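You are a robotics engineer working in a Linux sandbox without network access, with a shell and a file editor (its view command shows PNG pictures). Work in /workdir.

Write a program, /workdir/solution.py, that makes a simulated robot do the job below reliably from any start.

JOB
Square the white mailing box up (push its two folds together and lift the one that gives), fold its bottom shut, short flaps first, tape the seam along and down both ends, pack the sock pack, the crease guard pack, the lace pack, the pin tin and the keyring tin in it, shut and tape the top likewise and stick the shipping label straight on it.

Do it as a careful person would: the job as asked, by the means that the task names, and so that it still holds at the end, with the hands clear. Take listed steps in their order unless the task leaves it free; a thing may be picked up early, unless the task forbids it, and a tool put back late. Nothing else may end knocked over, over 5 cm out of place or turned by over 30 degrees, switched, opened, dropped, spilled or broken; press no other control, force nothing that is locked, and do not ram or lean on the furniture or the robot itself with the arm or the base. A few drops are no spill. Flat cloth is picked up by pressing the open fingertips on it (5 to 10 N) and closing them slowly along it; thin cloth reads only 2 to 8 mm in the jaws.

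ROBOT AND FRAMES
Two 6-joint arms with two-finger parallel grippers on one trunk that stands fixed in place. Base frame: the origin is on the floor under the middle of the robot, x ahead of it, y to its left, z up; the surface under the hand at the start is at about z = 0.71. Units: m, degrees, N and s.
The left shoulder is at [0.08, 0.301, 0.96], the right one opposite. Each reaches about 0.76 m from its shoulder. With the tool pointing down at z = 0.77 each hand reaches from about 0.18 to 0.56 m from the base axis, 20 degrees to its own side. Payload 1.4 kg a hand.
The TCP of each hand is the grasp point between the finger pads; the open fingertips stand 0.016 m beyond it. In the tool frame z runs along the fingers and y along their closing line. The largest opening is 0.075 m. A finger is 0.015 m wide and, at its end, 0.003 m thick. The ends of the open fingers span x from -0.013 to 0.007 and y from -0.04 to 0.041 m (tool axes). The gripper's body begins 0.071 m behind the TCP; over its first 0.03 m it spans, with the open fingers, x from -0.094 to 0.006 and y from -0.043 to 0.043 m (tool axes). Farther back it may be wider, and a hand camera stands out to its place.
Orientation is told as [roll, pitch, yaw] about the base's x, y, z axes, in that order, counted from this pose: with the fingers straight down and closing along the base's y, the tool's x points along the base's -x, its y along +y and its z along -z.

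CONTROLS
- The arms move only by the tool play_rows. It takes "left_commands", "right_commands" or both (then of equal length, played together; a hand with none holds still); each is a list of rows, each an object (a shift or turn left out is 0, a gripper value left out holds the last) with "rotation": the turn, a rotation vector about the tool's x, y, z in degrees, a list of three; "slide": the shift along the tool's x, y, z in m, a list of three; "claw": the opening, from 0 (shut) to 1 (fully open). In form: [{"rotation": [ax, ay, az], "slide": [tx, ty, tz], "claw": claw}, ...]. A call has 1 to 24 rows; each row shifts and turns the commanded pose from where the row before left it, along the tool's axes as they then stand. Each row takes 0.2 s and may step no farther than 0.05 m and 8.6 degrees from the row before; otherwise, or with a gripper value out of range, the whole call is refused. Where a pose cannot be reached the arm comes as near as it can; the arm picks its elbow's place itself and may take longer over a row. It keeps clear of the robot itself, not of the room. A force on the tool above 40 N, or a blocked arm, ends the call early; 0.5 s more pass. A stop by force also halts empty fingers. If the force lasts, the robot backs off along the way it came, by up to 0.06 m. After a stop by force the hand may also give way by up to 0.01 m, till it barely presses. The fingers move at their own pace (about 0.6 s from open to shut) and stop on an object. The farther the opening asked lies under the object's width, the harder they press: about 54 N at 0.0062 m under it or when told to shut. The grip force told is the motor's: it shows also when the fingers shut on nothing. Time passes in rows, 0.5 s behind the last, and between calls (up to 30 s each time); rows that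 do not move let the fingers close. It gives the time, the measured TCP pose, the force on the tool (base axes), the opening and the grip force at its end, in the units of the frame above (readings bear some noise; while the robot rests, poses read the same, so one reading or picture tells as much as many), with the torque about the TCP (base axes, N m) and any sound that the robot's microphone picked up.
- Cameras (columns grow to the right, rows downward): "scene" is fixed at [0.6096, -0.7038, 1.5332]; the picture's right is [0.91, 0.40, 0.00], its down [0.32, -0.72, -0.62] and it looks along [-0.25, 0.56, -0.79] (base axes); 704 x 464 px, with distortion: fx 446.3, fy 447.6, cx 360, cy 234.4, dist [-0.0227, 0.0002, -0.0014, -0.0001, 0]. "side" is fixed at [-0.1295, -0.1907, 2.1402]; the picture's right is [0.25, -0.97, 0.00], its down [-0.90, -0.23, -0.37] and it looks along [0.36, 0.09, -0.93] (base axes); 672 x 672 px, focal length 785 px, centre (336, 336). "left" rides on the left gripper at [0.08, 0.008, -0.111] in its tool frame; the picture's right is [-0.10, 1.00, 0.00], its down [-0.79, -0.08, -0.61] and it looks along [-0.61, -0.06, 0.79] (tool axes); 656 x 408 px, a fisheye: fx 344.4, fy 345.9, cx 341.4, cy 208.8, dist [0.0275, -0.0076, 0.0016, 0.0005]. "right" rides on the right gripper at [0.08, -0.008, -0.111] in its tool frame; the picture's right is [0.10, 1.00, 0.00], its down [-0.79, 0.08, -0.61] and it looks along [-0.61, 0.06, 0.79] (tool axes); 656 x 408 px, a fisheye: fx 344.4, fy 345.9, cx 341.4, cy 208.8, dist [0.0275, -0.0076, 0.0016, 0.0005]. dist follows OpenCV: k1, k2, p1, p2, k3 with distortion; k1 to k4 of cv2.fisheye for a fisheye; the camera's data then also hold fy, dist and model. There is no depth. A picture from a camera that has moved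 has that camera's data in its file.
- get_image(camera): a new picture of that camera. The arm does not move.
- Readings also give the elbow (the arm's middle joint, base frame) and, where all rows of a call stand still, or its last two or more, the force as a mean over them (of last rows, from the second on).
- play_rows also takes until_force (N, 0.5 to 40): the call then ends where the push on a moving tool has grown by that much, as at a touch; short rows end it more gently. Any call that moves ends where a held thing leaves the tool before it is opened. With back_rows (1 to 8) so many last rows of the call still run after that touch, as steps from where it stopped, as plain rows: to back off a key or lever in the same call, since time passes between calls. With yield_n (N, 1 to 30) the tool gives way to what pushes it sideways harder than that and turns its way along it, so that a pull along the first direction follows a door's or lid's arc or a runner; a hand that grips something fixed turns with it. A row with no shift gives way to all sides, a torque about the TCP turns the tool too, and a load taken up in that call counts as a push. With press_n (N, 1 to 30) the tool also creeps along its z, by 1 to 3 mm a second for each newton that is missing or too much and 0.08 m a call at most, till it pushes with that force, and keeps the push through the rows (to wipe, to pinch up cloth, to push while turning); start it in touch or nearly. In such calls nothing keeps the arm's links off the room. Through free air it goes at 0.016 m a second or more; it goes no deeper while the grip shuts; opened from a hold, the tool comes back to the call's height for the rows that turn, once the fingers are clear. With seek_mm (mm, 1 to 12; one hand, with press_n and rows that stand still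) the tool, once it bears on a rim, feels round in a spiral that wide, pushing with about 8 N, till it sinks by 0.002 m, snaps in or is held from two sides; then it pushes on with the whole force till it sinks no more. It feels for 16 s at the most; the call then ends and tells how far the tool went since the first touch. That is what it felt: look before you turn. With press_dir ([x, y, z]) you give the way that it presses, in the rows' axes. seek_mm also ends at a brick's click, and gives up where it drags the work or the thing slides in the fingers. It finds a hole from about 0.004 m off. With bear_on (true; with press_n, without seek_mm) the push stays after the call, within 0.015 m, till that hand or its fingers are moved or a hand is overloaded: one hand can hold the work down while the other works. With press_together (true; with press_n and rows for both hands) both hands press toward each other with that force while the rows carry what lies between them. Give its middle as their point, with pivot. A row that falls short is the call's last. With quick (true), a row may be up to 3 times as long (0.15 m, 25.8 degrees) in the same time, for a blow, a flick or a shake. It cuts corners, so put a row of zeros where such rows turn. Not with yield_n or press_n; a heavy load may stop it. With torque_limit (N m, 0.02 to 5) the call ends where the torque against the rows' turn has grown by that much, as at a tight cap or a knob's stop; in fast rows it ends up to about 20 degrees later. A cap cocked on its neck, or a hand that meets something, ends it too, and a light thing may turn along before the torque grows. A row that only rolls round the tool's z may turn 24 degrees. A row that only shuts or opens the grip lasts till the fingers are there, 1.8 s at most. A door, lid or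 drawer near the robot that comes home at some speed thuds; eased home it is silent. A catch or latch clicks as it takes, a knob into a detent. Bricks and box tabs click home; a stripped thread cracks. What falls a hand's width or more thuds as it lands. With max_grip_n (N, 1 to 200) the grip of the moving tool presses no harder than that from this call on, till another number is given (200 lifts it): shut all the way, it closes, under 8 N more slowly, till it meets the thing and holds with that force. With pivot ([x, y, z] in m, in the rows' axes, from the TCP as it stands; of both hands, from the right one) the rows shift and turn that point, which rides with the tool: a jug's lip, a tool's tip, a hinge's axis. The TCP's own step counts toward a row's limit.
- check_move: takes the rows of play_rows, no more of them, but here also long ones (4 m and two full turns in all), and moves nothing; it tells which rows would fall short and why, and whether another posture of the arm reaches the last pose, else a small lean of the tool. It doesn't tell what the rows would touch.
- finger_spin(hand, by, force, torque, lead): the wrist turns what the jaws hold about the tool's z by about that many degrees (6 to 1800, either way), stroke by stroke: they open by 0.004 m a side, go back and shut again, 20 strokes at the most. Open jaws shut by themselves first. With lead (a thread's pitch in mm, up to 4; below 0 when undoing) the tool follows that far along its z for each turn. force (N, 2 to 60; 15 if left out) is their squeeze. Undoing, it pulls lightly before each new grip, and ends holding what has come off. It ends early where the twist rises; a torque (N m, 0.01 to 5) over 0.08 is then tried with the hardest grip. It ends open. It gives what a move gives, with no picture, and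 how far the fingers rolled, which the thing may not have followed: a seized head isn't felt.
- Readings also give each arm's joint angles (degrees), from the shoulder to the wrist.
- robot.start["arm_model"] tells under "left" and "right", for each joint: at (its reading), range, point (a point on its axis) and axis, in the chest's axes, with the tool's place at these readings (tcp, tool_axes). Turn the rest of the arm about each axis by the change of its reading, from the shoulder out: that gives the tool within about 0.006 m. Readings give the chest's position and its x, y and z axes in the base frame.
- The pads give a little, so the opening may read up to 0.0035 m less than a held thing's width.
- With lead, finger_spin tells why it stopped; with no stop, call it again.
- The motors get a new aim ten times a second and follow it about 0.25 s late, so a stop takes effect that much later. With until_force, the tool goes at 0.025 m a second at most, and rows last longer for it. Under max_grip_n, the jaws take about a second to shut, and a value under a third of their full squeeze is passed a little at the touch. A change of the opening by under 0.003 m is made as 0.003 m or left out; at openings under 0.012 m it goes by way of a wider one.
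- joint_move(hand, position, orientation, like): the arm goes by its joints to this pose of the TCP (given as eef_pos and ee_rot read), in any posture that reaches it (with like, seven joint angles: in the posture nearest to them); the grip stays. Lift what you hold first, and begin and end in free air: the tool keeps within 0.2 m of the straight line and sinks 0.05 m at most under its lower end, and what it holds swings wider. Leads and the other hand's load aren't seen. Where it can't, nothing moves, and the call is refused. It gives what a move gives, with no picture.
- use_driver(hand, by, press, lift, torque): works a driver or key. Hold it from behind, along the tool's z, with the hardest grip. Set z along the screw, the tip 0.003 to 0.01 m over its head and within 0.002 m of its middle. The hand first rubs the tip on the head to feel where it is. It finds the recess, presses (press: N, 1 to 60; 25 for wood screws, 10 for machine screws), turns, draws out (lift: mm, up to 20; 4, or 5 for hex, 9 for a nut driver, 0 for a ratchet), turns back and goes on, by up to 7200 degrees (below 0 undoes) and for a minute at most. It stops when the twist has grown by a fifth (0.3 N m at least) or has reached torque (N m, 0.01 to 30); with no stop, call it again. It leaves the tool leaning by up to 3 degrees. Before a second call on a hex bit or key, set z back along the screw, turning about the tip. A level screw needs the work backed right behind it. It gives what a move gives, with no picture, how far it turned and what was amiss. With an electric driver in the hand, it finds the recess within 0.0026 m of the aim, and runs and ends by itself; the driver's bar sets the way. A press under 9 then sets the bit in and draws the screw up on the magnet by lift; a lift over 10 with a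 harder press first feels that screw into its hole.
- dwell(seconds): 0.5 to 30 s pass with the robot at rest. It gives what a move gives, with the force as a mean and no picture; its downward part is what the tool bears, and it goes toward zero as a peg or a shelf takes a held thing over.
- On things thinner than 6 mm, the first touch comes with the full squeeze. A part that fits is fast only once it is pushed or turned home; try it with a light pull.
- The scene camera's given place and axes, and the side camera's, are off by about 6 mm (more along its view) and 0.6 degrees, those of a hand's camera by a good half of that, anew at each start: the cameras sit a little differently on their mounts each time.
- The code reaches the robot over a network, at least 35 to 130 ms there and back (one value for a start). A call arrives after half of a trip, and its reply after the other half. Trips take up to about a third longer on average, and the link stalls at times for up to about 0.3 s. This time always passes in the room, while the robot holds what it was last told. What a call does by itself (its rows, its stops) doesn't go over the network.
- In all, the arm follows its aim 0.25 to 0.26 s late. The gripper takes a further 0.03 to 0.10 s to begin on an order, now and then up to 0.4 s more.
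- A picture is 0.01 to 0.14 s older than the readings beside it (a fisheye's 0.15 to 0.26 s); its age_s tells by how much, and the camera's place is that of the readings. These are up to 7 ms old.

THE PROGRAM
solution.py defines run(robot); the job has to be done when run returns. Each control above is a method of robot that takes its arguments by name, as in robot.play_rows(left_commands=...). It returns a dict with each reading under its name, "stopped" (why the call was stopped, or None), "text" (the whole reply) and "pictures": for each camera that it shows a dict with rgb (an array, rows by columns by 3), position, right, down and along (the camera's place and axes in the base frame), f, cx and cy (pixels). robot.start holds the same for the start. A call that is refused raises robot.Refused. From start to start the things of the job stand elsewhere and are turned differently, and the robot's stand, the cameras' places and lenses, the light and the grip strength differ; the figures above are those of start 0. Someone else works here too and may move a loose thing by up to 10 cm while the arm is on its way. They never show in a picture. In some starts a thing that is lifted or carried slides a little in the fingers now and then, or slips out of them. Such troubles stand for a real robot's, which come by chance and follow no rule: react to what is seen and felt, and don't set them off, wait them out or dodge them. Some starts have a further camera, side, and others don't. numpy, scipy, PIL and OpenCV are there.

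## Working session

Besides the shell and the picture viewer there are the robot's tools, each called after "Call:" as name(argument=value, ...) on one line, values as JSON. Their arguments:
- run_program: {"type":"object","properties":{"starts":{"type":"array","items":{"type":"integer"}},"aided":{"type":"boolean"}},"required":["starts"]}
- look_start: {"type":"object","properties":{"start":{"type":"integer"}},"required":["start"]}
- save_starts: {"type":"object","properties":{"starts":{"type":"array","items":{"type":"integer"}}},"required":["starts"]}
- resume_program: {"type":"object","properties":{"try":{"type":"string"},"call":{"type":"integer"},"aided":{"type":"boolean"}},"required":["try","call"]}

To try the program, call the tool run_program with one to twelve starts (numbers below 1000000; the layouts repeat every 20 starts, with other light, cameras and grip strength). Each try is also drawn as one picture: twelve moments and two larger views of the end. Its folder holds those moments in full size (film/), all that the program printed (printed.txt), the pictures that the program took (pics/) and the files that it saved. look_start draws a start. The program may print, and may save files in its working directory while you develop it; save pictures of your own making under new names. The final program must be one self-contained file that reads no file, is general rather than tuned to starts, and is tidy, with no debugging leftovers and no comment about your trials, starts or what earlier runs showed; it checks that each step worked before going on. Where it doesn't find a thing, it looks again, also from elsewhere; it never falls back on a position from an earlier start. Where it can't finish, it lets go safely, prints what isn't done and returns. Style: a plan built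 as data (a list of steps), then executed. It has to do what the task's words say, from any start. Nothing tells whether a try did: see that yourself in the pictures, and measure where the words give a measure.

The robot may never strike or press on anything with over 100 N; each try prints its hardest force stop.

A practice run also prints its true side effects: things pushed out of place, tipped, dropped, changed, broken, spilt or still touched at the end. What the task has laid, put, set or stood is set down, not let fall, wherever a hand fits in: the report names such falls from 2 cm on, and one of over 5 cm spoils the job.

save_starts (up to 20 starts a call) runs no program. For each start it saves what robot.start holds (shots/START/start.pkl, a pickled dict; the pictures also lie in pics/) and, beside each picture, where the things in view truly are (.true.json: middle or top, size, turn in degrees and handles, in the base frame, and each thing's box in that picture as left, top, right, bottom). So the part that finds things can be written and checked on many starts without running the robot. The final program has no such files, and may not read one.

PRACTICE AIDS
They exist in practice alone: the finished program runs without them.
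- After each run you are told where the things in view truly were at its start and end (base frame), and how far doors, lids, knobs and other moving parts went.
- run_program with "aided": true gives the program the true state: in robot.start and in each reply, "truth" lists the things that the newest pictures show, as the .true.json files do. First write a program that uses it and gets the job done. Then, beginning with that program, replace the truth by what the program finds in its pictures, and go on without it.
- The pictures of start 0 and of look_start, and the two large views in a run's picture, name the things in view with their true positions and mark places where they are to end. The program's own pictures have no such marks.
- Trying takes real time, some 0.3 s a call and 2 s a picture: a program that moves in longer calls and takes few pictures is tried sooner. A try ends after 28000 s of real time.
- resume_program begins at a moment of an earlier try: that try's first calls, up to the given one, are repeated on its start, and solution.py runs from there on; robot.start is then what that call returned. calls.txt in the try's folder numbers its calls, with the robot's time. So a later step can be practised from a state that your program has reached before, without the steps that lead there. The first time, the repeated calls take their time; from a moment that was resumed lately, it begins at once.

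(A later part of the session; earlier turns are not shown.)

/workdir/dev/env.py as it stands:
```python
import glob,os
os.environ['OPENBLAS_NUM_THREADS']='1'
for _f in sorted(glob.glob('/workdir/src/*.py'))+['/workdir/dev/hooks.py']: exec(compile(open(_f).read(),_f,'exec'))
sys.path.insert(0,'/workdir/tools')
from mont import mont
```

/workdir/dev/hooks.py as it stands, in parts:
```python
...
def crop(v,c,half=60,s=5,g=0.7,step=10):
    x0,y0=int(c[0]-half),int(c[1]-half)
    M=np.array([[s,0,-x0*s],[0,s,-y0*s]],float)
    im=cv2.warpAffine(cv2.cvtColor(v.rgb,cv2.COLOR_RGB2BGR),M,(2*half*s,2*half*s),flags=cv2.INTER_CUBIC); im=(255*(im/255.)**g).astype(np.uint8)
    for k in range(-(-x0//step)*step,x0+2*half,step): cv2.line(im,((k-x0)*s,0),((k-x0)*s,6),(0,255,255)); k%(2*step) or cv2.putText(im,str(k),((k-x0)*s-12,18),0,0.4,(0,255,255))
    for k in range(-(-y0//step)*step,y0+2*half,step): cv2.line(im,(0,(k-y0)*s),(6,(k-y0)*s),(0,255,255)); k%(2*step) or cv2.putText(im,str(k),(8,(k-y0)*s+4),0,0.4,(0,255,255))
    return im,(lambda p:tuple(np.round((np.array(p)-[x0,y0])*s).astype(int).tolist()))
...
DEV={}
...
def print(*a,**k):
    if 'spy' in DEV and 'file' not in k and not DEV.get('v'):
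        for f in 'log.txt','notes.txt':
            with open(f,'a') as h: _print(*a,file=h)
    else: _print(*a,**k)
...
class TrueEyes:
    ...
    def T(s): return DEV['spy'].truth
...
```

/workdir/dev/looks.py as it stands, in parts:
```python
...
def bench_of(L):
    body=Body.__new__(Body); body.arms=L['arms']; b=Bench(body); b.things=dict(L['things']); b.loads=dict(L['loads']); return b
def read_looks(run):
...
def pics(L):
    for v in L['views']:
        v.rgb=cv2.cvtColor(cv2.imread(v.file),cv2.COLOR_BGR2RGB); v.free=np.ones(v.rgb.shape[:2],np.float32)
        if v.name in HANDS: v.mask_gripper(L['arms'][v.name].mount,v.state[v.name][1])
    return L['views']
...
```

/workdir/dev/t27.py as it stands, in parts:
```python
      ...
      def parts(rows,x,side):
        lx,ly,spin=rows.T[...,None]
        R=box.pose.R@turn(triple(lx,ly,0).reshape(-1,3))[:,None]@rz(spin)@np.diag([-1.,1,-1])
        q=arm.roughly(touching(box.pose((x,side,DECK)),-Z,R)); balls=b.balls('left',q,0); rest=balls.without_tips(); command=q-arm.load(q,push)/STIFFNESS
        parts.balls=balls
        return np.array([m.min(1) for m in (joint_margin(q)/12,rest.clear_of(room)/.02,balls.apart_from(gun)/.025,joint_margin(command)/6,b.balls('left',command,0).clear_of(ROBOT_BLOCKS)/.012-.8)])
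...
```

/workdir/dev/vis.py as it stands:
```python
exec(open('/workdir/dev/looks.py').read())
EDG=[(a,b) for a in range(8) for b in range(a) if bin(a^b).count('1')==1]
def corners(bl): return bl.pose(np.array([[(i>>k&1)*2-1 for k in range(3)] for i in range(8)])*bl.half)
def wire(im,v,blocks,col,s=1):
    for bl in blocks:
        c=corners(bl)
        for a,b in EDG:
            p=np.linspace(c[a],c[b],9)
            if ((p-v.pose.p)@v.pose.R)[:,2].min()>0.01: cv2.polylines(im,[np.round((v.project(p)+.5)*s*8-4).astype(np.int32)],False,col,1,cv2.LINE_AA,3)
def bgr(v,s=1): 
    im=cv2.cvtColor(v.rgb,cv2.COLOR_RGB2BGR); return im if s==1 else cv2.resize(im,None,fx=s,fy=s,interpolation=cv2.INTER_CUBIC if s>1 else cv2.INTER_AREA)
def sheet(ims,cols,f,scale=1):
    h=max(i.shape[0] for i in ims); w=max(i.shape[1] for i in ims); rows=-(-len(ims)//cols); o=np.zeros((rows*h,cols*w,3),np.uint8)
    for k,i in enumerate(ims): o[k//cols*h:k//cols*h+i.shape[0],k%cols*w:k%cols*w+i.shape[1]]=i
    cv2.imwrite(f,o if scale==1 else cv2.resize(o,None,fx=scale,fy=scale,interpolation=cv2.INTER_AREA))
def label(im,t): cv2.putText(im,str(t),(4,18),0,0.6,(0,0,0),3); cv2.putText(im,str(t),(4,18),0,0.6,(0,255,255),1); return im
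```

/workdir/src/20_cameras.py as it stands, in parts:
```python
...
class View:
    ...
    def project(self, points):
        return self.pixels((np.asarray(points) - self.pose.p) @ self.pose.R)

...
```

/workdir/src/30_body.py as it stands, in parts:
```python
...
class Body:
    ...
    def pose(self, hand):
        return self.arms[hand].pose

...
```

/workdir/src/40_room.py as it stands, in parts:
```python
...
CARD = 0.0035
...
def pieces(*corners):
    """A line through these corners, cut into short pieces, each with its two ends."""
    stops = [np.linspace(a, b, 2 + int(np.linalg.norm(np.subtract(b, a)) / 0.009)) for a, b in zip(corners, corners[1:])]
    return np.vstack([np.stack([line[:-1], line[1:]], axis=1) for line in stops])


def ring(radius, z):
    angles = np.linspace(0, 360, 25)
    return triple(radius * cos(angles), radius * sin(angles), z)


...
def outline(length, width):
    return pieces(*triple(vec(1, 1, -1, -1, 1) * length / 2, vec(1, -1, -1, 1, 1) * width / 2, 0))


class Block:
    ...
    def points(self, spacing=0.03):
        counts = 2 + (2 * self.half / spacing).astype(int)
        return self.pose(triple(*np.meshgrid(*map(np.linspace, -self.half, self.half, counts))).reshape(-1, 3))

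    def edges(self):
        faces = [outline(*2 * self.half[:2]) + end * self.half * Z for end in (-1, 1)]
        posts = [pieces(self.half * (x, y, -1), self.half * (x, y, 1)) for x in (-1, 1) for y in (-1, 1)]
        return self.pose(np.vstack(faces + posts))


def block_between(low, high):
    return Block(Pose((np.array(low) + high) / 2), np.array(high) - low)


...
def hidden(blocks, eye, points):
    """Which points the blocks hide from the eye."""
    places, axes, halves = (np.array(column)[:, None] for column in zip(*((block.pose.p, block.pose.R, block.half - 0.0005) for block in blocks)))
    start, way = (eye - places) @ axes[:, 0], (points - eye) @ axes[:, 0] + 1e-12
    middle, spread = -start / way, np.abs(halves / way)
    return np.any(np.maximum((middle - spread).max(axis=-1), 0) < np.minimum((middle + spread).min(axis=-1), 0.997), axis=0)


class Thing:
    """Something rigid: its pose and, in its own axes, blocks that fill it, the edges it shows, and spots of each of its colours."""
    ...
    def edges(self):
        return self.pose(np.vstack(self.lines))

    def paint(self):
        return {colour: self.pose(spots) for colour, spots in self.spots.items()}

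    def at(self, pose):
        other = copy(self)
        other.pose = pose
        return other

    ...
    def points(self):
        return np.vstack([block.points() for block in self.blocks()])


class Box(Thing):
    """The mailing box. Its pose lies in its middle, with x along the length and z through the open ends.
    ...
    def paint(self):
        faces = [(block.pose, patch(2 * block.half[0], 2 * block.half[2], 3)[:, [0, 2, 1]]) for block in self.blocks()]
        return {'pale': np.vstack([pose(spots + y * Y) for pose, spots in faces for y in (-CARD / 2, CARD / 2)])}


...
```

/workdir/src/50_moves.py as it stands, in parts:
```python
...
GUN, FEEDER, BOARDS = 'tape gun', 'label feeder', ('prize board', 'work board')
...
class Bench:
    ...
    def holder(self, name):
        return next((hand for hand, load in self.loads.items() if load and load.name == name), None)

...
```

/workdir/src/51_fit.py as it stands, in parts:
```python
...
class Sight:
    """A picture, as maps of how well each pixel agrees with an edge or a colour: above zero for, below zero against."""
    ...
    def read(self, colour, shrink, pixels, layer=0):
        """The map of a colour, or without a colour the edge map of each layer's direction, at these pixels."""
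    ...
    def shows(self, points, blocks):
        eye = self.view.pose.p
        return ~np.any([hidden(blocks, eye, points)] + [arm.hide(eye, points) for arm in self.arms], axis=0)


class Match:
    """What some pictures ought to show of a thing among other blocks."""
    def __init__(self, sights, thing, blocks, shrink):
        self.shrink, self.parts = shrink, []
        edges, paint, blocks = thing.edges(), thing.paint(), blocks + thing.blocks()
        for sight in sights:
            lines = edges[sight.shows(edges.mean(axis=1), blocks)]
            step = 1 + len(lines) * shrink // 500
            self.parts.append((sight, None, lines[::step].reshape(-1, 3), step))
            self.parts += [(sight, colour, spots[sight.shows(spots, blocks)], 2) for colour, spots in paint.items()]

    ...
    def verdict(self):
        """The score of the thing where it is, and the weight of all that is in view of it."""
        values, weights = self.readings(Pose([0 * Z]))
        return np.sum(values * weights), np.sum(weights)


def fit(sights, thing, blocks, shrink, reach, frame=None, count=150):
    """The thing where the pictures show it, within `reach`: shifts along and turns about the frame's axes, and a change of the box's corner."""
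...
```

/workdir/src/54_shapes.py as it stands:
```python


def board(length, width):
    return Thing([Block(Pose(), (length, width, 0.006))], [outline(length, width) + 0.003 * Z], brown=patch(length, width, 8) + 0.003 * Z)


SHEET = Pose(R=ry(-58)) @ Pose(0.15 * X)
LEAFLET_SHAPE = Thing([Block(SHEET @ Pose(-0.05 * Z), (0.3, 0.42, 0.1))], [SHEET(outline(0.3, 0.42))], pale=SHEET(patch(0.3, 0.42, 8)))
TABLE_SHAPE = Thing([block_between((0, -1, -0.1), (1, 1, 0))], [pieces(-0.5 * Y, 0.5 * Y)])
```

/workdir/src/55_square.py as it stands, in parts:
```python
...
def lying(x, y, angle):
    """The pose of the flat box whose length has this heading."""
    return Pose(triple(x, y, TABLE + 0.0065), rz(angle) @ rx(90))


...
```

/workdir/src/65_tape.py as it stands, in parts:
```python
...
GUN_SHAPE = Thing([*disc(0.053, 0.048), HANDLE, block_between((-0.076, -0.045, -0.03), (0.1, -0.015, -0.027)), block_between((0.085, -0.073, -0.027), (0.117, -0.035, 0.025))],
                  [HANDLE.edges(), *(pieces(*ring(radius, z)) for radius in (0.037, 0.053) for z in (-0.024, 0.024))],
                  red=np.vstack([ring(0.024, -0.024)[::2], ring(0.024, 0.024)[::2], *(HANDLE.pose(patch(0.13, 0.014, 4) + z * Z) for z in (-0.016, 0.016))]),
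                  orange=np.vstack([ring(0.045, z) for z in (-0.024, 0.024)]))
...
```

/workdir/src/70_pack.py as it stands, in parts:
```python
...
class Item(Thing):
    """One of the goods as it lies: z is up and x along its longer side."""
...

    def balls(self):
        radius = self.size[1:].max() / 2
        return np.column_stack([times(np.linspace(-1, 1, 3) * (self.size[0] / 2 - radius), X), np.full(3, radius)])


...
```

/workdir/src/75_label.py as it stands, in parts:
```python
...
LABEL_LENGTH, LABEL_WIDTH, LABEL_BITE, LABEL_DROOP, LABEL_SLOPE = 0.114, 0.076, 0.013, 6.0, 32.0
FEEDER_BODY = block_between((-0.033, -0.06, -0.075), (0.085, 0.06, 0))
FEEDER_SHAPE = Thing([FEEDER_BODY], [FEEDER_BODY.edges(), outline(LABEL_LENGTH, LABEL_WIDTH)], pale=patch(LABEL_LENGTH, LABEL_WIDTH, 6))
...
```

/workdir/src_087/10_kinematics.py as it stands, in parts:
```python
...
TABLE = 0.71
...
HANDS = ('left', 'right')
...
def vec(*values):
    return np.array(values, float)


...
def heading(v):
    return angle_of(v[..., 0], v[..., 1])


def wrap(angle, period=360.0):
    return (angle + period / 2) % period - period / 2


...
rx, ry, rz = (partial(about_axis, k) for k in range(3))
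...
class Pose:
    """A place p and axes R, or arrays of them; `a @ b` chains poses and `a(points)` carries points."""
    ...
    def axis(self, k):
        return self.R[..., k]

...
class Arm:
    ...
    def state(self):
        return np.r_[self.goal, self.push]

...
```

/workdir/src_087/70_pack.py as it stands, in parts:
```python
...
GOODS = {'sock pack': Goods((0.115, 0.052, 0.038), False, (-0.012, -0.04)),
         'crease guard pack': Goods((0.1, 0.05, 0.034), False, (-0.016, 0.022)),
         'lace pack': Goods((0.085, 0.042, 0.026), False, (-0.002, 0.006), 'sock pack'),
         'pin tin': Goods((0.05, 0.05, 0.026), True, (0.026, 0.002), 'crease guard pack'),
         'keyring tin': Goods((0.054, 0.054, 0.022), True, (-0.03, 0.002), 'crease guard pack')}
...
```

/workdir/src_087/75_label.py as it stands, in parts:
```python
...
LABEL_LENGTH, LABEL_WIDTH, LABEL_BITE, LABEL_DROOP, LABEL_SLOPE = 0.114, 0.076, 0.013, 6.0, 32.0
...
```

View /tmp/a.png

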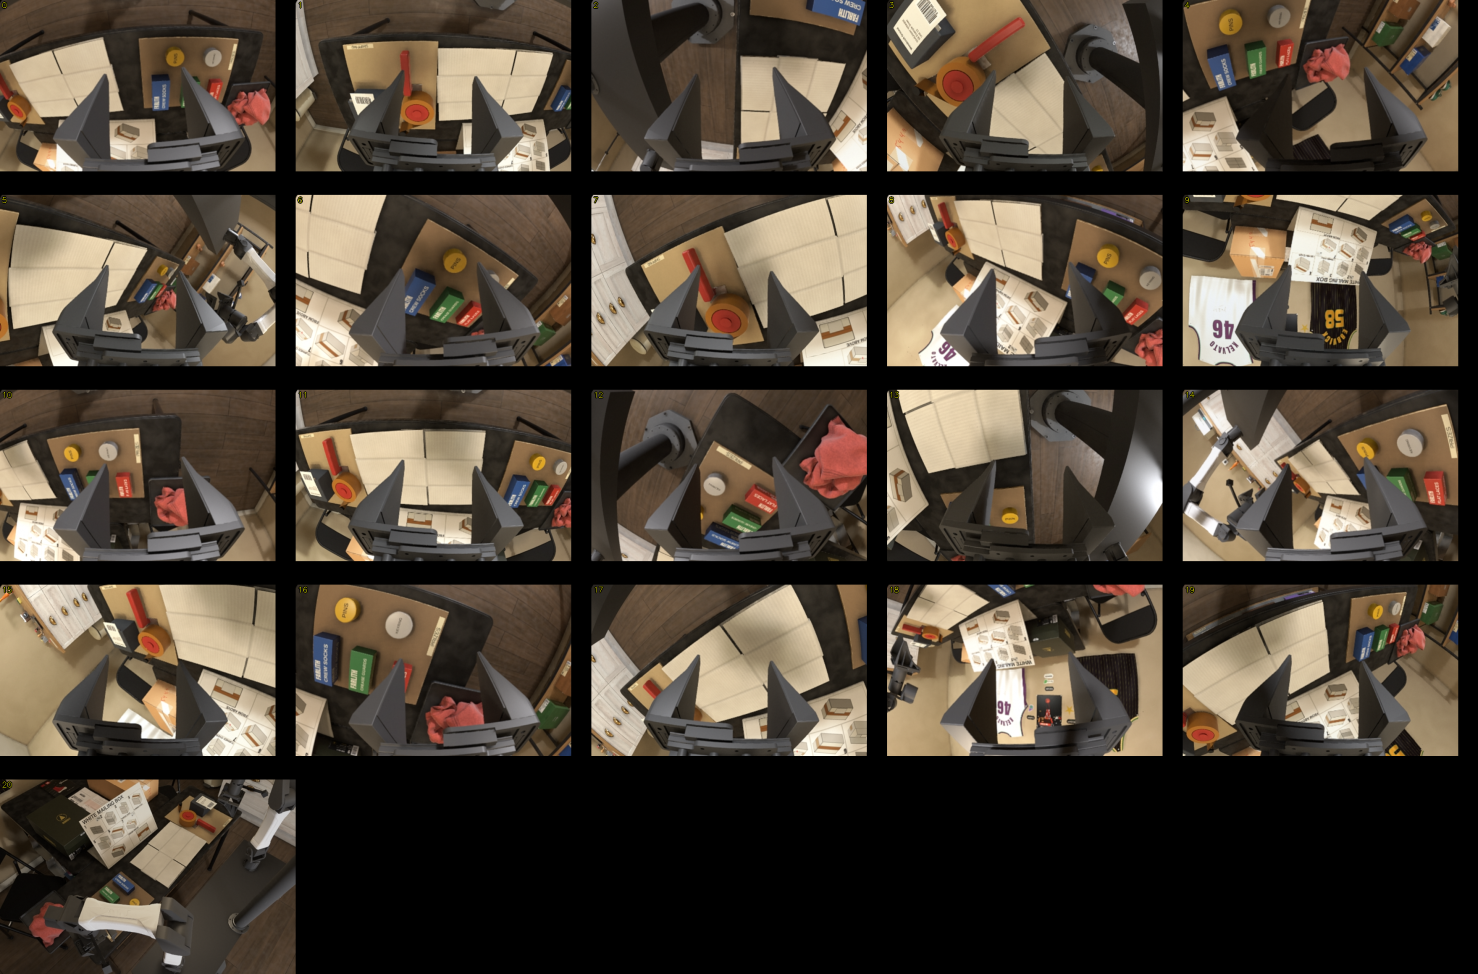

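```bash
cd /workdir; cat >> dev/looks.py <<'E'
def sights_of(L,scene=False):
    b=bench_of(L); out=[]
    for v in pics(L):
        if v.name in HANDS or scene: out.append(Sight(v,[b.balls(h,*v.state[h]) for h in HANDS]))
    return b,out
RUNS=sorted(os.path.basename(os.path.dirname(f)) for f in glob.glob('/workdir/runs/*/looks.log'))
def err(t,true,period=180):
    d=(t.pose.p-true.pose.p)*1000; return '%4.0f %4.0f %3.0f %5.1f'%(*d,0 if getattr(t,'round',0) else wrap(heading(t.pose.axis(0))-heading(true.pose.axis(0)),period))
E
cat > /tmp/s2.py <<'E'
exec(open('/workdir/dev/vis.py').read())
print(RUNS)
for r in RUNS:
    L=read_looks(r)[0]; T=L['true']
    if L['kind']!='survey': continue
    pb=T['prize board'].pose
    print(r[-8:],' '.join('%s(%.2f,%.2f,%.0f)'%(n[:3],*T[n].pose.p[:2],heading(T[n].pose.axis(0))) for n in ('box',GUN,FEEDER,*BOARDS,'leaflet','sock pack','keyring tin')), (2*T['prize board'].parts[0].half[:2]).round(2),(2*T['work board'].parts[0].half[:2]).round(2))
print({n:t.pose.p[2].round(4) for n,t in T.items()})
E
python3 /tmp/s2.py
```

```text
['084_start100', '084_start112', '085_start101', '085_start102', '085_start103', '085_start105', '085_start106', '085_start107', '085_start109', '085_start110', '085_start112', '085_start113', '085_start115', '085_start117', '086_start120', '086_start132', '087_start140', '087_start143', '087_start145', '087_start147', '087_start149', '087_start152', '087_start157', '087_start158']
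start100 box(0.33,-0.05,90) tap(0.40,-0.36,0) lab(0.37,-0.51,0) pri(0.35,0.33,-90) wor(0.36,-0.44,-90) lea(0.50,0.03,0) soc(0.45,0.37,-90) key(0.29,0.26,-90) [0.25 0.3 ] [0.29 0.35]
start112 box(0.25,0.06,100) tap(0.34,-0.28,0) lab(0.31,-0.44,0) pri(0.30,0.42,-90) wor(0.30,-0.37,-90) lea(0.45,0.13,0) soc(0.40,0.47,-90) key(0.24,0.35,-90) [0.25 0.3 ] [0.29 0.35]
start101 box(0.32,-0.08,75) tap(0.39,-0.43,2) lab(0.36,-0.59,2) pri(0.33,0.29,-93) wor(0.36,-0.52,-88) lea(0.50,-0.02,0) soc(0.43,0.33,-93) key(0.27,0.22,-93) [0.25 0.3 ] [0.29 0.35]
start102 box(0.30,0.01,84) tap(0.40,-0.31,0) lab(0.37,-0.46,0) pri(0.35,0.38,-90) wor(0.36,-0.39,-90) lea(0.50,0.08,0) soc(0.45,0.42,-90) key(0.29,0.30,-90) [0.25 0.3 ] [0.29 0.35]
start103 box(0.49,-0.10,90) tap(0.55,-0.41,0) lab(0.52,-0.56,0) pri(0.47,0.31,95) wor(0.52,-0.49,-90) lea(0.65,-0.02,0) soc(0.39,0.26,95) key(0.53,0.39,95) [0.25 0.3 ] [0.29 0.35]
start105 box(0.34,-0.19,92) tap(0.41,-0.47,-2) lab(0.38,-0.63,-2) pri(0.35,0.23,-90) wor(0.38,-0.56,-92) lea(0.50,-0.07,0) soc(0.45,0.27,-90) key(0.29,0.15,-90) [0.25 0.3 ] [0.29 0.35]
start106 box(0.40,0.06,96) tap(0.51,-0.35,0) lab(0.48,-0.51,0) pri(0.42,0.43,-94) wor(0.48,-0.43,-90) lea(0.60,0.08,0) soc(0.52,0.47,-94) key(0.35,0.36,-94) [0.25 0.3 ] [0.29 0.35]
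start107 box(0.47,-0.20,93) tap(0.54,-0.46,0) lab(0.51,-0.62,0) pri(0.46,0.24,179) wor(0.50,-0.55,-90) lea(0.65,-0.07,0) soc(0.51,0.15,179) key(0.39,0.30,179) [0.25 0.3 ] [0.29 0.35]
start109 box(0.42,-0.05,78) tap(0.51,-0.32,-4) lab(0.47,-0.48,-4) pri(0.42,0.39,-3) wor(0.47,-0.41,-94) lea(0.60,0.08,0) soc(0.38,0.49,-3) key(0.48,0.33,-3) [0.25 0.3 ] [0.29 0.35]
start110 box(0.37,-0.14,85) tap(0.46,-0.49,-2) lab(0.42,-0.64,-2) pri(0.40,0.23,-90) wor(0.42,-0.57,-92) lea(0.55,-0.07,0) soc(0.49,0.27,-90) key(0.34,0.15,-90) [0.25 0.3 ] [0.29 0.35]
start112 box(0.25,0.06,100) tap(0.34,-0.28,0) lab(0.31,-0.44,0) pri(0.30,0.42,-90) wor(0.30,-0.37,-90) lea(0.45,0.13,0) soc(0.40,0.47,-90) key(0.24,0.35,-90) [0.25 0.3 ] [0.29 0.35]
start113 box(0.37,-0.18,91) tap(0.40,-0.46,5) lab(0.38,-0.62,5) pri(0.34,0.23,-86) wor(0.37,-0.55,-85) lea(0.50,-0.07,0) soc(0.43,0.28,-86) key(0.28,0.15,-86) [0.25 0.3 ] [0.29 0.35]
start115 box(0.42,-0.12,80) tap(0.51,-0.41,-6) lab(0.47,-0.56,-6) pri(0.42,0.25,95) wor(0.47,-0.49,-96) lea(0.60,-0.02,0) soc(0.33,0.20,95) key(0.47,0.33,95) [0.25 0.3 ] [0.29 0.35]
start117 box(0.49,-0.01,96) tap(0.57,-0.31,-5) lab(0.52,-0.47,-5) pri(0.50,0.38,-90) wor(0.53,-0.39,-95) lea(0.65,0.08,0) soc(0.59,0.42,-90) key(0.44,0.30,-90) [0.25 0.3 ] [0.29 0.35]
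start120 box(0.33,-0.05,90) tap(0.40,-0.36,0) lab(0.37,-0.51,0) pri(0.35,0.33,-90) wor(0.36,-0.44,-90) lea(0.50,0.03,0) soc(0.45,0.37,-90) key(0.29,0.26,-90) [0.25 0.3 ] [0.29 0.35]
start132 box(0.25,0.06,100) tap(0.34,-0.28,0) lab(0.31,-0.44,0) pri(0.30,0.42,-90) wor(0.30,-0.37,-90) lea(0.45,0.13,0) soc(0.40,0.47,-90) key(0.24,0.35,-90) [0.25 0.3 ] [0.29 0.35]
start140 box(0.33,-0.05,90) tap(0.40,-0.36,0) lab(0.37,-0.51,0) pri(0.35,0.33,-90) wor(0.36,-0.44,-90) lea(0.50,0.03,0) soc(0.45,0.37,-90) key(0.29,0.26,-90) [0.25 0.3 ] [0.29 0.35]
start143 box(0.49,-0.10,90) tap(0.55,-0.41,0) lab(0.52,-0.56,0) pri(0.47,0.31,95) wor(0.52,-0.49,-90) lea(0.65,-0.02,0) soc(0.39,0.26,95) key(0.53,0.39,95) [0.25 0.3 ] [0.29 0.35]
start145 box(0.34,-0.19,92) tap(0.41,-0.47,-2) lab(0.38,-0.63,-2) pri(0.35,0.23,-90) wor(0.38,-0.56,-92) lea(0.50,-0.07,0) soc(0.45,0.27,-90) key(0.29,0.15,-90) [0.25 0.3 ] [0.29 0.35]
start147 box(0.47,-0.20,93) tap(0.54,-0.46,0) lab(0.51,-0.62,0) pri(0.46,0.24,179) wor(0.50,-0.55,-90) lea(0.65,-0.07,0) soc(0.51,0.15,179) key(0.39,0.30,179) [0.25 0.3 ] [0.29 0.35]
start149 box(0.42,-0.05,78) tap(0.51,-0.32,-4) lab(0.47,-0.48,-4) pri(0.42,0.39,-3) wor(0.47,-0.41,-94) lea(0.60,0.08,0) soc(0.38,0.49,-3) key(0.48,0.33,-3) [0.25 0.3 ] [0.29 0.35]
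start152 box(0.25,0.06,100) tap(0.34,-0.28,0) lab(0.31,-0.44,0) pri(0.30,0.42,-90) wor(0.30,-0.37,-90) lea(0.45,0.13,0) soc(0.40,0.47,-90) key(0.24,0.35,-90) [0.25 0.3 ] [0.29 0.35]
start157 box(0.49,-0.01,95) tap(0.57,-0.31,-5) lab(0.52,-0.47,-5) pri(0.50,0.38,-90) wor(0.53,-0.39,-95) lea(0.65,0.08,0) soc(0.59,0.42,-90) key(0.44,0.30,-90) [0.25 0.3 ] [0.29 0.35]
start158 box(0.39,0.05,90) tap(0.45,-0.26,0) lab(0.42,-0.41,0) pri(0.40,0.42,-90) wor(0.41,-0.34,-90) lea(0.55,0.13,0) soc(0.49,0.47,-90) key(0.34,0.35,-90) [0.25 0.3 ] [0.29 0.35]
{'box': np.float64(0.717), 'tape gun': np.float64(0.745), 'label feeder': np.float64(0.791), 'sock pack': np.float64(0.735), 'crease guard pack': np.float64(0.733), 'lace pack': np.float64(0.729), 'pin tin': np.float64(0.729), 'keyring tin': np.float64(0.727), 'prize board': np.float64(0.713), 'work board': np.float64(0.713), 'leaflet': np.float64(0.71), 'table': np.float64(0.71)}
```

```bash
cd /workdir; cat > src/53_find.py <<'E'


# ---------------------------------------------------------------- finding things

def reach(x=0.0, y=0.0, z=0.0, turn_x=0.0, turn_y=0.0, turn_z=0.0, corner=0.0):
    return vec(x, y, z, turn_x, turn_y, turn_z, corner)


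def refine(sights, thing, blocks, within):
    thing = fit(sights, thing, blocks, MEDIUM, np.minimum(within, reach(0.02, 0.02, 0.015, 6, 6, 8, 10)))
    return fit(sights, thing, blocks, FINE, np.minimum(within, reach(0.006, 0.006, 0.006, 2, 2, 2, 3)), count=100)


def take_stock(sights):
    """All things, each searched for on its side of the table or on its board."""
    things = {}

    def seek(name, shape, pose, within):
        blocks = [block for thing in things.values() for block in thing.blocks()]
        thing = fit(sights, shape.at(pose), [], COARSE, within, count=500)
        thing = fit(sights, thing, blocks, COARSE, np.minimum(within, reach(0.04, 0.04, turn_z=25)))
        things[name] = refine(sights, thing, blocks, within)
        note('stock', name, *Match(sights, things[name], blocks, FINE).verdict(), verbose=1) #DEV
        return things[name].pose.p * (1, 1, 0) + (TABLE + 0.006) * Z

    seek('box', Box(Pose(), 178), lying(0.38, -0.05, 90), reach(0.2, 0.22, turn_z=30))
    seek('leaflet', LEAFLET_SHAPE, Pose((0.56, 0, TABLE)), reach(0.2, 0.22, turn_z=10))
    middle = seek(BOARDS[0], board(0.25, 0.3), Pose((0.4, 0.33, TABLE + 0.003)), reach(0.2, 0.2, turn_z=100))
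    for name, goods in GOODS.items():
        seek(name, Item(goods), Pose(middle + goods.size[2] / 2 * Z), reach(0.16, 0.16, turn_z=100 * (not goods.round)))
    middle = seek(BOARDS[1], board(0.35, 0.29), Pose((0.42, -0.45, TABLE + 0.003)), reach(0.2, 0.2, turn_z=40))
    seek(GUN, GUN_SHAPE, Pose(middle + 0.029 * Z), reach(0.16, 0.16, turn_z=60))
    seek(FEEDER, FEEDER_SHAPE, Pose(middle + 0.075 * Z), reach(0.16, 0.16, turn_z=60))
    nearest = min(things[name].points()[:, 0].min() for name in ('box', *BOARDS))
    seek('table', TABLE_SHAPE, Pose((nearest - 0.06, 0, TABLE)), reach(0.08))
    return things


def survey_table(bench): return DEV['eyes'].survey_table(bench)
def find(bench, name): return DEV['eyes'].find(bench, name)
def confirm(bench, name): return DEV['eyes'].confirm(bench, name)
def look_at_label(bench): return DEV['eyes'].look_at_label(bench)
def look_at_grip(bench): return DEV['eyes'].look_at_grip(bench, bench.holder(GUN))
E
python3 - <<'E'
import re
p='/workdir/src/40_room.py'; s=open(p).read()
s=s.replace('''    """Which points the blocks hide from the eye."""
''','''    """Which points the blocks hide from the eye."""
''')
open(p,'w').write(s)
E
cat > dev/p1.py <<'E'
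exec(open('/workdir/dev/vis.py').read())
Q={}
def note(*a,**k): Q[a[1]]=a[2:]
for r in sys.argv[1:]:
    L=read_looks(r)[0]; b,S=sights_of(L); t0=time.time(); th=take_stock(S)
    print(r,'%.0fs'%(time.time()-t0),' | '.join('%s %s q%.2f'%(n[:3],' '.join(err(t,L['true'][n],360 if n in(GUN,FEEDER) else 180).split()[k] for k in (0,1,3)),Q[n][0]/Q[n][1]) for n,t in th.items()),flush=True)
E
(python3 dev/p1.py 087_start140 087_start143 087_start145 087_start147 > /tmp/o1 2>&1 &  python3 dev/p1.py 087_start149 087_start152 087_start157 087_start158 > /tmp/o2 2>&1; wait); cat /tmp/o1 /tmp/o2
```

```text
087_start140 21s box -2 -2 0.2 q0.38 | lea 5 -1 0.1 q0.39 | pri -2 0 -0.1 q0.24 | soc -2 1 -0.3 q0.37 | cre -2 1 -0.6 q0.32 | lac -1 2 0.1 q0.32 | pin -3 1 0.0 q0.45 | key -3 1 0.0 q0.46 | wor -2 0 -89.7 q0.35 | tap -2 -1 -0.2 q0.42 | lab -3 -1 0.1 q0.36 | tab 35 0 0.0 q0.43
087_start143 21s box -3 -2 0.0 q0.40 | lea 3 1 0.3 q0.38 | pri -5 1 0.3 q0.24 | soc -4 2 0.1 q0.41 | cre -4 1 0.3 q0.41 | lac -4 1 0.0 q0.37 | pin -3 1 0.0 q0.45 | key -4 1 0.0 q0.47 | wor -4 1 -89.7 q0.39 | tap -3 1 0.1 q0.41 | lab 7 1 0.0 q0.34 | tab -2 0 0.0 q0.32
087_start145 22s box 2 -6 0.1 q0.37 | lea 9 -2 0.0 q0.31 | pri 0 -3 -0.0 q0.28 | soc 0 -2 -0.2 q0.40 | cre 1 -3 -0.5 q0.38 | lac 1 -2 -0.0 q0.36 | pin 0 -3 0.0 q0.49 | key 1 -3 0.0 q0.50 | wor 2 -3 89.9 q0.35 | tap 0 -4 -0.8 q0.39 | lab -0 -5 -0.5 q0.35 | tab 4 0 0.0 q0.46
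087_start147 21s box -3 -1 -0.2 q0.37 | lea -4 -7 -0.6 q0.34 | pri -2 -1 0.1 q0.28 | soc -3 -0 0.2 q0.40 | cre -3 -1 0.4 q0.38 | lac -2 -0 1.6 q0.33 | pin -3 -1 0.0 q0.46 | key -4 -2 0.0 q0.48 | wor -4 1 -89.3 q0.38 | tap -4 -1 -0.3 q0.41 | lab -4 0 0.2 q0.36 | tab -3 0 0.0 q0.33
087_start149 22s box -2 -2 0.1 q0.38 | lea 7 -6 -0.0 q0.35 | pri -4 -3 -0.4 q0.33 | soc -2 -3 -0.6 q0.42 | cre -3 -2 -0.9 q0.35 | lac -3 -1 -1.3 q0.37 | pin -3 -2 0.0 q0.47 | key -3 -2 0.0 q0.48 | wor -2 -1 -90.0 q0.36 | tap -1 -1 -0.7 q0.36 | lab -1 -1 -0.3 q0.33 | tab -1 0 0.0 q0.33
087_start152 22s box -2 1 -0.3 q0.35 | lea 5 -2 -0.3 q0.33 | pri -1 1 -0.5 q0.28 | soc 0 2 -0.0 q0.40 | cre 0 2 -0.3 q0.34 | lac -1 2 1.3 q0.38 | pin -2 2 0.0 q0.46 | key 238 -44 0.0 q0.33 | wor -5 4 -89.9 q0.34 | tap -4 3 0.0 q0.39 | lab -6 4 0.0 q0.39 | tab 0 0 0.0 q0.31
087_start157 21s box 0 2 -0.3 q0.39 | lea 9 -3 -0.6 q0.38 | pri -0 -0 -0.1 q0.26 | soc 2 1 0.1 q0.37 | cre 2 1 0.5 q0.37 | lac 2 0 -0.7 q0.39 | pin 0 0 0.0 q0.46 | key 1 1 0.0 q0.49 | wor -3 1 89.8 q0.38 | tap -1 -1 -0.7 q0.40 | lab 8 -1 -0.5 q0.37 | tab 60 0 0.0 q0.04
087_start158 22s box -1 -2 0.2 q0.38 | lea 8 1 0.4 q0.24 | pri -2 1 0.1 q0.28 | soc -1 1 0.1 q0.44 | cre -2 1 0.2 q0.47 | lac -1 1 -0.4 q0.31 | pin -1 0 0.0 q0.43 | key -1 0 0.0 q0.46 | wor -0 -0 -89.9 q0.33 | tap -0 -0 -0.5 q0.40 | lab -1 -1 0.2 q0.35 | tab 37 0 0.0 q0.36
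```

```bash
cd /workdir; cat > /tmp/s3.py <<'E'
exec(open('/workdir/dev/vis.py').read())
out=[]
for r in RUNS:
    L=read_looks(r)[0]; T=L['true']
    out.append([round(1000*(T[n].points()[:,0].min()-T['table'].pose.p[0])) for n in('box',*BOARDS)])
print([min(o) for o in out]); print([int(np.median(o)) for o in out])
ims=[]
for r in '087_start143','087_start157':
    Ls=read_looks(r); L=Ls[0]; b,S=sights_of(L); t=L['true'][FEEDER]
    sc=[(Match([s],t,[],1).verdict()[1],i) for i,s in enumerate(S)]
    for _,i in sorted(sc)[::-1][:4]:
        v=S[i].view; c=v.project(t.pose((0.02,0,-0.03))); im,f=crop(v,c,80,2,0.6,40)
        e=t.edges(); e=e[S[i].shows(e.mean(1),t.blocks())]
        for p in v.project(e.mean(1)): cv2.circle(im,f(p),1,(0,255,0),-1)
        ims.append(im)
sheet(ims,4,'/tmp/a.png')
E
python3 /tmp/s3.py
```

```text
[30, -34, -27, -17, 5, 35, -20, 11, -13, 10, -34, 19, -11, 23, 30, -34, 30, 5, 35, 11, -13, -34, 23, 30]
[38, 20, 16, 30, 30, 38, 1, 19, 25, 32, 20, 24, 2, 29, 38, 20, 38, 30, 38, 19, 25, 20, 29, 38]
```

View /tmp/a.png

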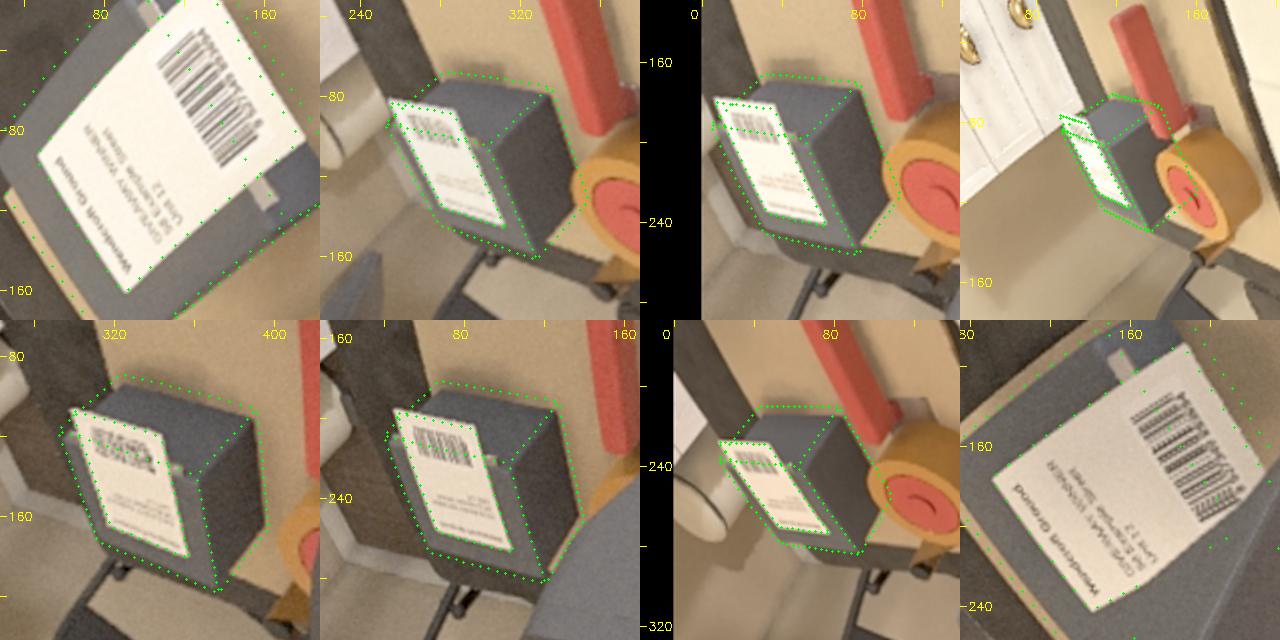

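```bash
cd /workdir; cat > /tmp/s4.py <<'E'
exec(open('/workdir/dev/vis.py').read())
D=[]
for r in '087_start143','087_start157','087_start140','087_start149':
    L=read_looks(r)[0]; b,S=sights_of(L); t=L['true'][FEEDER]
    lab=Thing([FEEDER_BODY],[outline(LABEL_LENGTH,LABEL_WIDTH)]).at(t.pose); lab=fit(S,lab,[],1,reach(.008,.008,.005,turn_z=2)); print(err(lab,t))
    S=[s for s in S if Match([s],t,[],1).verdict()[1]>20]; D.append((S,lab.pose,L['true'][GUN].blocks()))
def sc(p):
    B=block_between((p[0],-p[2],-.075),(p[1],p[2],p[3])); return sum(Match(S,Thing([B],[B.edges()]).at(P),bl,1).verdict()[0] for S,P,bl in D)
p=np.array([-.033,.085,.06,0])
for it in range(2):
  for k in range(4):
    c=[p+np.eye(4)[k]*d for d in np.arange(-.012,.0121,.001)]; s=[sc(q) for q in c]; p=c[np.argmax(s)]; print(k,p,round(max(s)))
E
python3 /tmp/s4.py
```

```text
  -2    0  -1   0.3
  -2    1   1  -0.5
  -1   -1  -0  -0.3
  -3   -0   4   0.1
0 [-0.024  0.085  0.06   0.   ] 450
1 [-0.024  0.082  0.06   0.   ] 525
2 [-0.024  0.082  0.059  0.   ] 558
3 [-0.024  0.082  0.059 -0.001] 588
0 [-0.023  0.082  0.059 -0.001] 590
1 [-0.023  0.083  0.059 -0.001] 591
2 [-0.023  0.083  0.059 -0.001] 591
3 [-0.023  0.083  0.059 -0.002] 600
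```

```bash
cd /workdir; python3 - <<'E'
def sub(p,a,b):
    s=open(p).read(); assert s.count(a)==1,(p,a,s.count(a)); open(p,'w').write(s.replace(a,b))
sub('src/75_label.py','block_between((-0.033, -0.06, -0.075), (0.085, 0.06, 0))','block_between((-0.023, -0.059, -0.075), (0.083, 0.059, -0.002))')
sub('src/40_room.py',"""        return {colour: self.pose(spots) for colour, spots in self.spots.items()}""","""        \"\"\"Colours with spots that have them (1) or lack them (-1).\"\"\"
        return [(colour, self.pose(spots), 1) for colour, spots in self.spots.items()]""")
sub('src/40_room.py',"return {'pale': np.vstack([pose(spots + y * Y) for pose, spots in faces for y in (-CARD / 2, CARD / 2)])}","return [('pale', np.vstack([pose(spots + y * Y) for pose, spots in faces for y in (-CARD / 2, CARD / 2)]), 1)]")
sub('src/51_fit.py',"[(sight, colour, spots[sight.shows(spots, blocks)], 2) for colour, spots in paint.items()]","[(sight, colour, spots[sight.shows(spots, blocks)], 2 * sign) for colour, spots, sign in paint]")
sub('src/51_fit.py',"return np.sum(values * weights), np.sum(weights)","return np.sum(values * weights), np.sum(np.abs(weights))")
sub('src/70_pack.py','''    def balls(self):
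        radius = self.size[1:].max() / 2''','''    def paint(self):
        halo = ring(0.5, 0) / (1 if self.round else 2 * np.abs(ring(0.5, 0)).max(axis=1, keepdims=True))
        return super().paint() + [(*self.spots, self.pose(halo * (self.size + 0.02) - self.size / 2 * Z), -1)]

    def balls(self):
        radius = self.size[1:].max() / 2''')
sub('src/54_shapes.py',', [pieces(-0.5 * Y, 0.5 * Y)])',')')
sub('src/53_find.py',"""    nearest = min(things[name].points()[:, 0].min() for name in ('box', *BOARDS))
    seek('table', TABLE_SHAPE, Pose((nearest - 0.06, 0, TABLE)), reach(0.08))
""","""    edge = np.median([things[name].points()[:, 0].min() for name in ('box', *BOARDS)]) - 0.03
    things['table'] = TABLE_SHAPE.at(Pose((edge, 0, TABLE)))
""")
sub('src/53_find.py',"board(0.35, 0.29), Pose((0.42, -0.45, TABLE + 0.003))","board(0.29, 0.35), Pose((0.42, -0.45, TABLE + 0.003), rz(-90))")
E
cat > dev/p2.py <<'E'
exec(open('/workdir/dev/vis.py').read())
import re
for r in sys.argv[1:]:
    L=read_looks(r)[0]; b,S=sights_of(L); T=L['true']; o=[]
    for n in ('box','sock pack','pin tin',GUN,FEEDER):
        t=T[n]
        for _ in range(2): t=fit(S,t,[],1,reach(.005,.005,.005),count=100)
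        o.append('%s %s'%(n[:3],err(t,T[n])[:13]))
    touch=[np.round(np.array(list(map(float,l.split()[2:4])))*1000,1) for l in open(glob.glob('runs/'+r+'*')[0]+'/notes.txt') if ' touch ' in l]
    print(r[-3:],*o,*touch[:2],sep=' | ',flush=True)
E
(python3 dev/p2.py 087_start140 087_start143 087_start145 087_start147 085_start101 085_start102 085_start103 085_start105 085_start106 > /tmp/o1 2>&1 &  python3 dev/p2.py 087_start149 087_start152 087_start157 087_start158 085_start107 085_start109 085_start110 085_start113 085_start115 > /tmp/o2 2>&1; wait); cat /tmp/o1 /tmp/o2
```

```text
140 | box   -2   -2  -1 | soc   -1    1  -2 | pin   -1    1  -3 | tap   -2   -0  -0 | lab   -2   -1   0 | [-0.8 -0.9] | [-0.9]
143 | box   -2   -2  -2 | soc   -3    1  -1 | pin   -2    1  -1 | tap   -2    1  -2 | lab   -2    0  -0 | [-1.6 -0.2] | [-0.2]
145 | box    1   -6   1 | soc    1   -2  -1 | pin    1   -3  -1 | tap   -0   -3   2 | lab   -0   -3   3 | [0.1 1.5] | [1.5]
147 | box   -4   -2   2 | soc   -5   -1   3 | pin   -3   -1   2 | tap   -5    1   1 | lab   -5    1   2 | [ 0.8 -1. ] | [-1.]
101 | box   -0   -2  -1 | soc    2    1  -2 | pin    2    1  -2 | tap   -3   -1   1 | lab   -1   -1   2 | [-0.1 -0. ] | [0.5 0. ]
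102 | box   -0   -4   0 | soc   -0   -2  -1 | pin   -0   -2  -2 | tap   -1   -2   1 | lab   -0   -2   3 | [0.  1.1]
103 | box   -3   -2   0 | soc   -3    1   0 | pin   -2   -1   1 | tap   -4    2   0 | lab   -3    2   1 | [-1.   0.1] | [-0.7 -0.1]
105 | box    1   -6   1 | soc    0   -1  -0 | pin    0   -2  -1 | tap    0   -3   3 | lab    1   -4   3 | [-0.1  1.1]
106 | box    1   -1  -0 | soc    1    1  -1 | pin    1    1  -2 | tap   -1    1   1 | lab   -1    2   1 | [-0.8  0.2]
149 | box   -3   -3   1 | soc   -2   -3   1 | pin   -2   -2  -1 | tap   -4   -0   3 | lab   -3   -0   4 | [0.1 1.3] | [1.3]
152 | box   -3    5   1 | soc   -0    1   0 | pin   -2    1   0 | tap   -5    3   2 | lab   -5    4   1 | [0.8 0.1] | [0.1]
157 | box    0   -2   1 | soc    3    0  -0 | pin    0    0  -1 | tap   -1    0   0 | lab   -2    0   1 | [ 0.2 -0.6] | [-0.6]
158 | box   -1   -2   0 | soc   -0    2  -1 | pin   -1    0   0 | tap   -1    0   1 | lab   -1   -0   2 | [0.9 0.8] | [0.8]
107 | box   -4   -2   2 | soc   -4   -0   3 | pin   -2   -0   2 | tap   -3    1   1 | lab   -5    0   2 | [0.9 0.1] | [0.6 0. ]
109 | box   -3   -3   2 | soc   -2   -3   0 | pin   -3   -3  -0 | tap   -5    0   3 | lab   -3    1   4 | [-0.5  0.7]
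110 | box   -3   -2   1 | soc   -2   -0  -0 | pin   -2   -0  -0 | tap   -3    1   1 | lab   -4    1   2 | [-0.8  2.3]
113 | box   -2   -2   1 | soc   -2    1   1 | pin   -1    0   1 | tap   -2    1   2 | lab   -2    1   2
115 | box   -2   -0   2 | soc   -4    0   4 | pin   -4    0   3 | tap   -4    4   4 | lab   -3    5   5 | [4.2 1.6]
```

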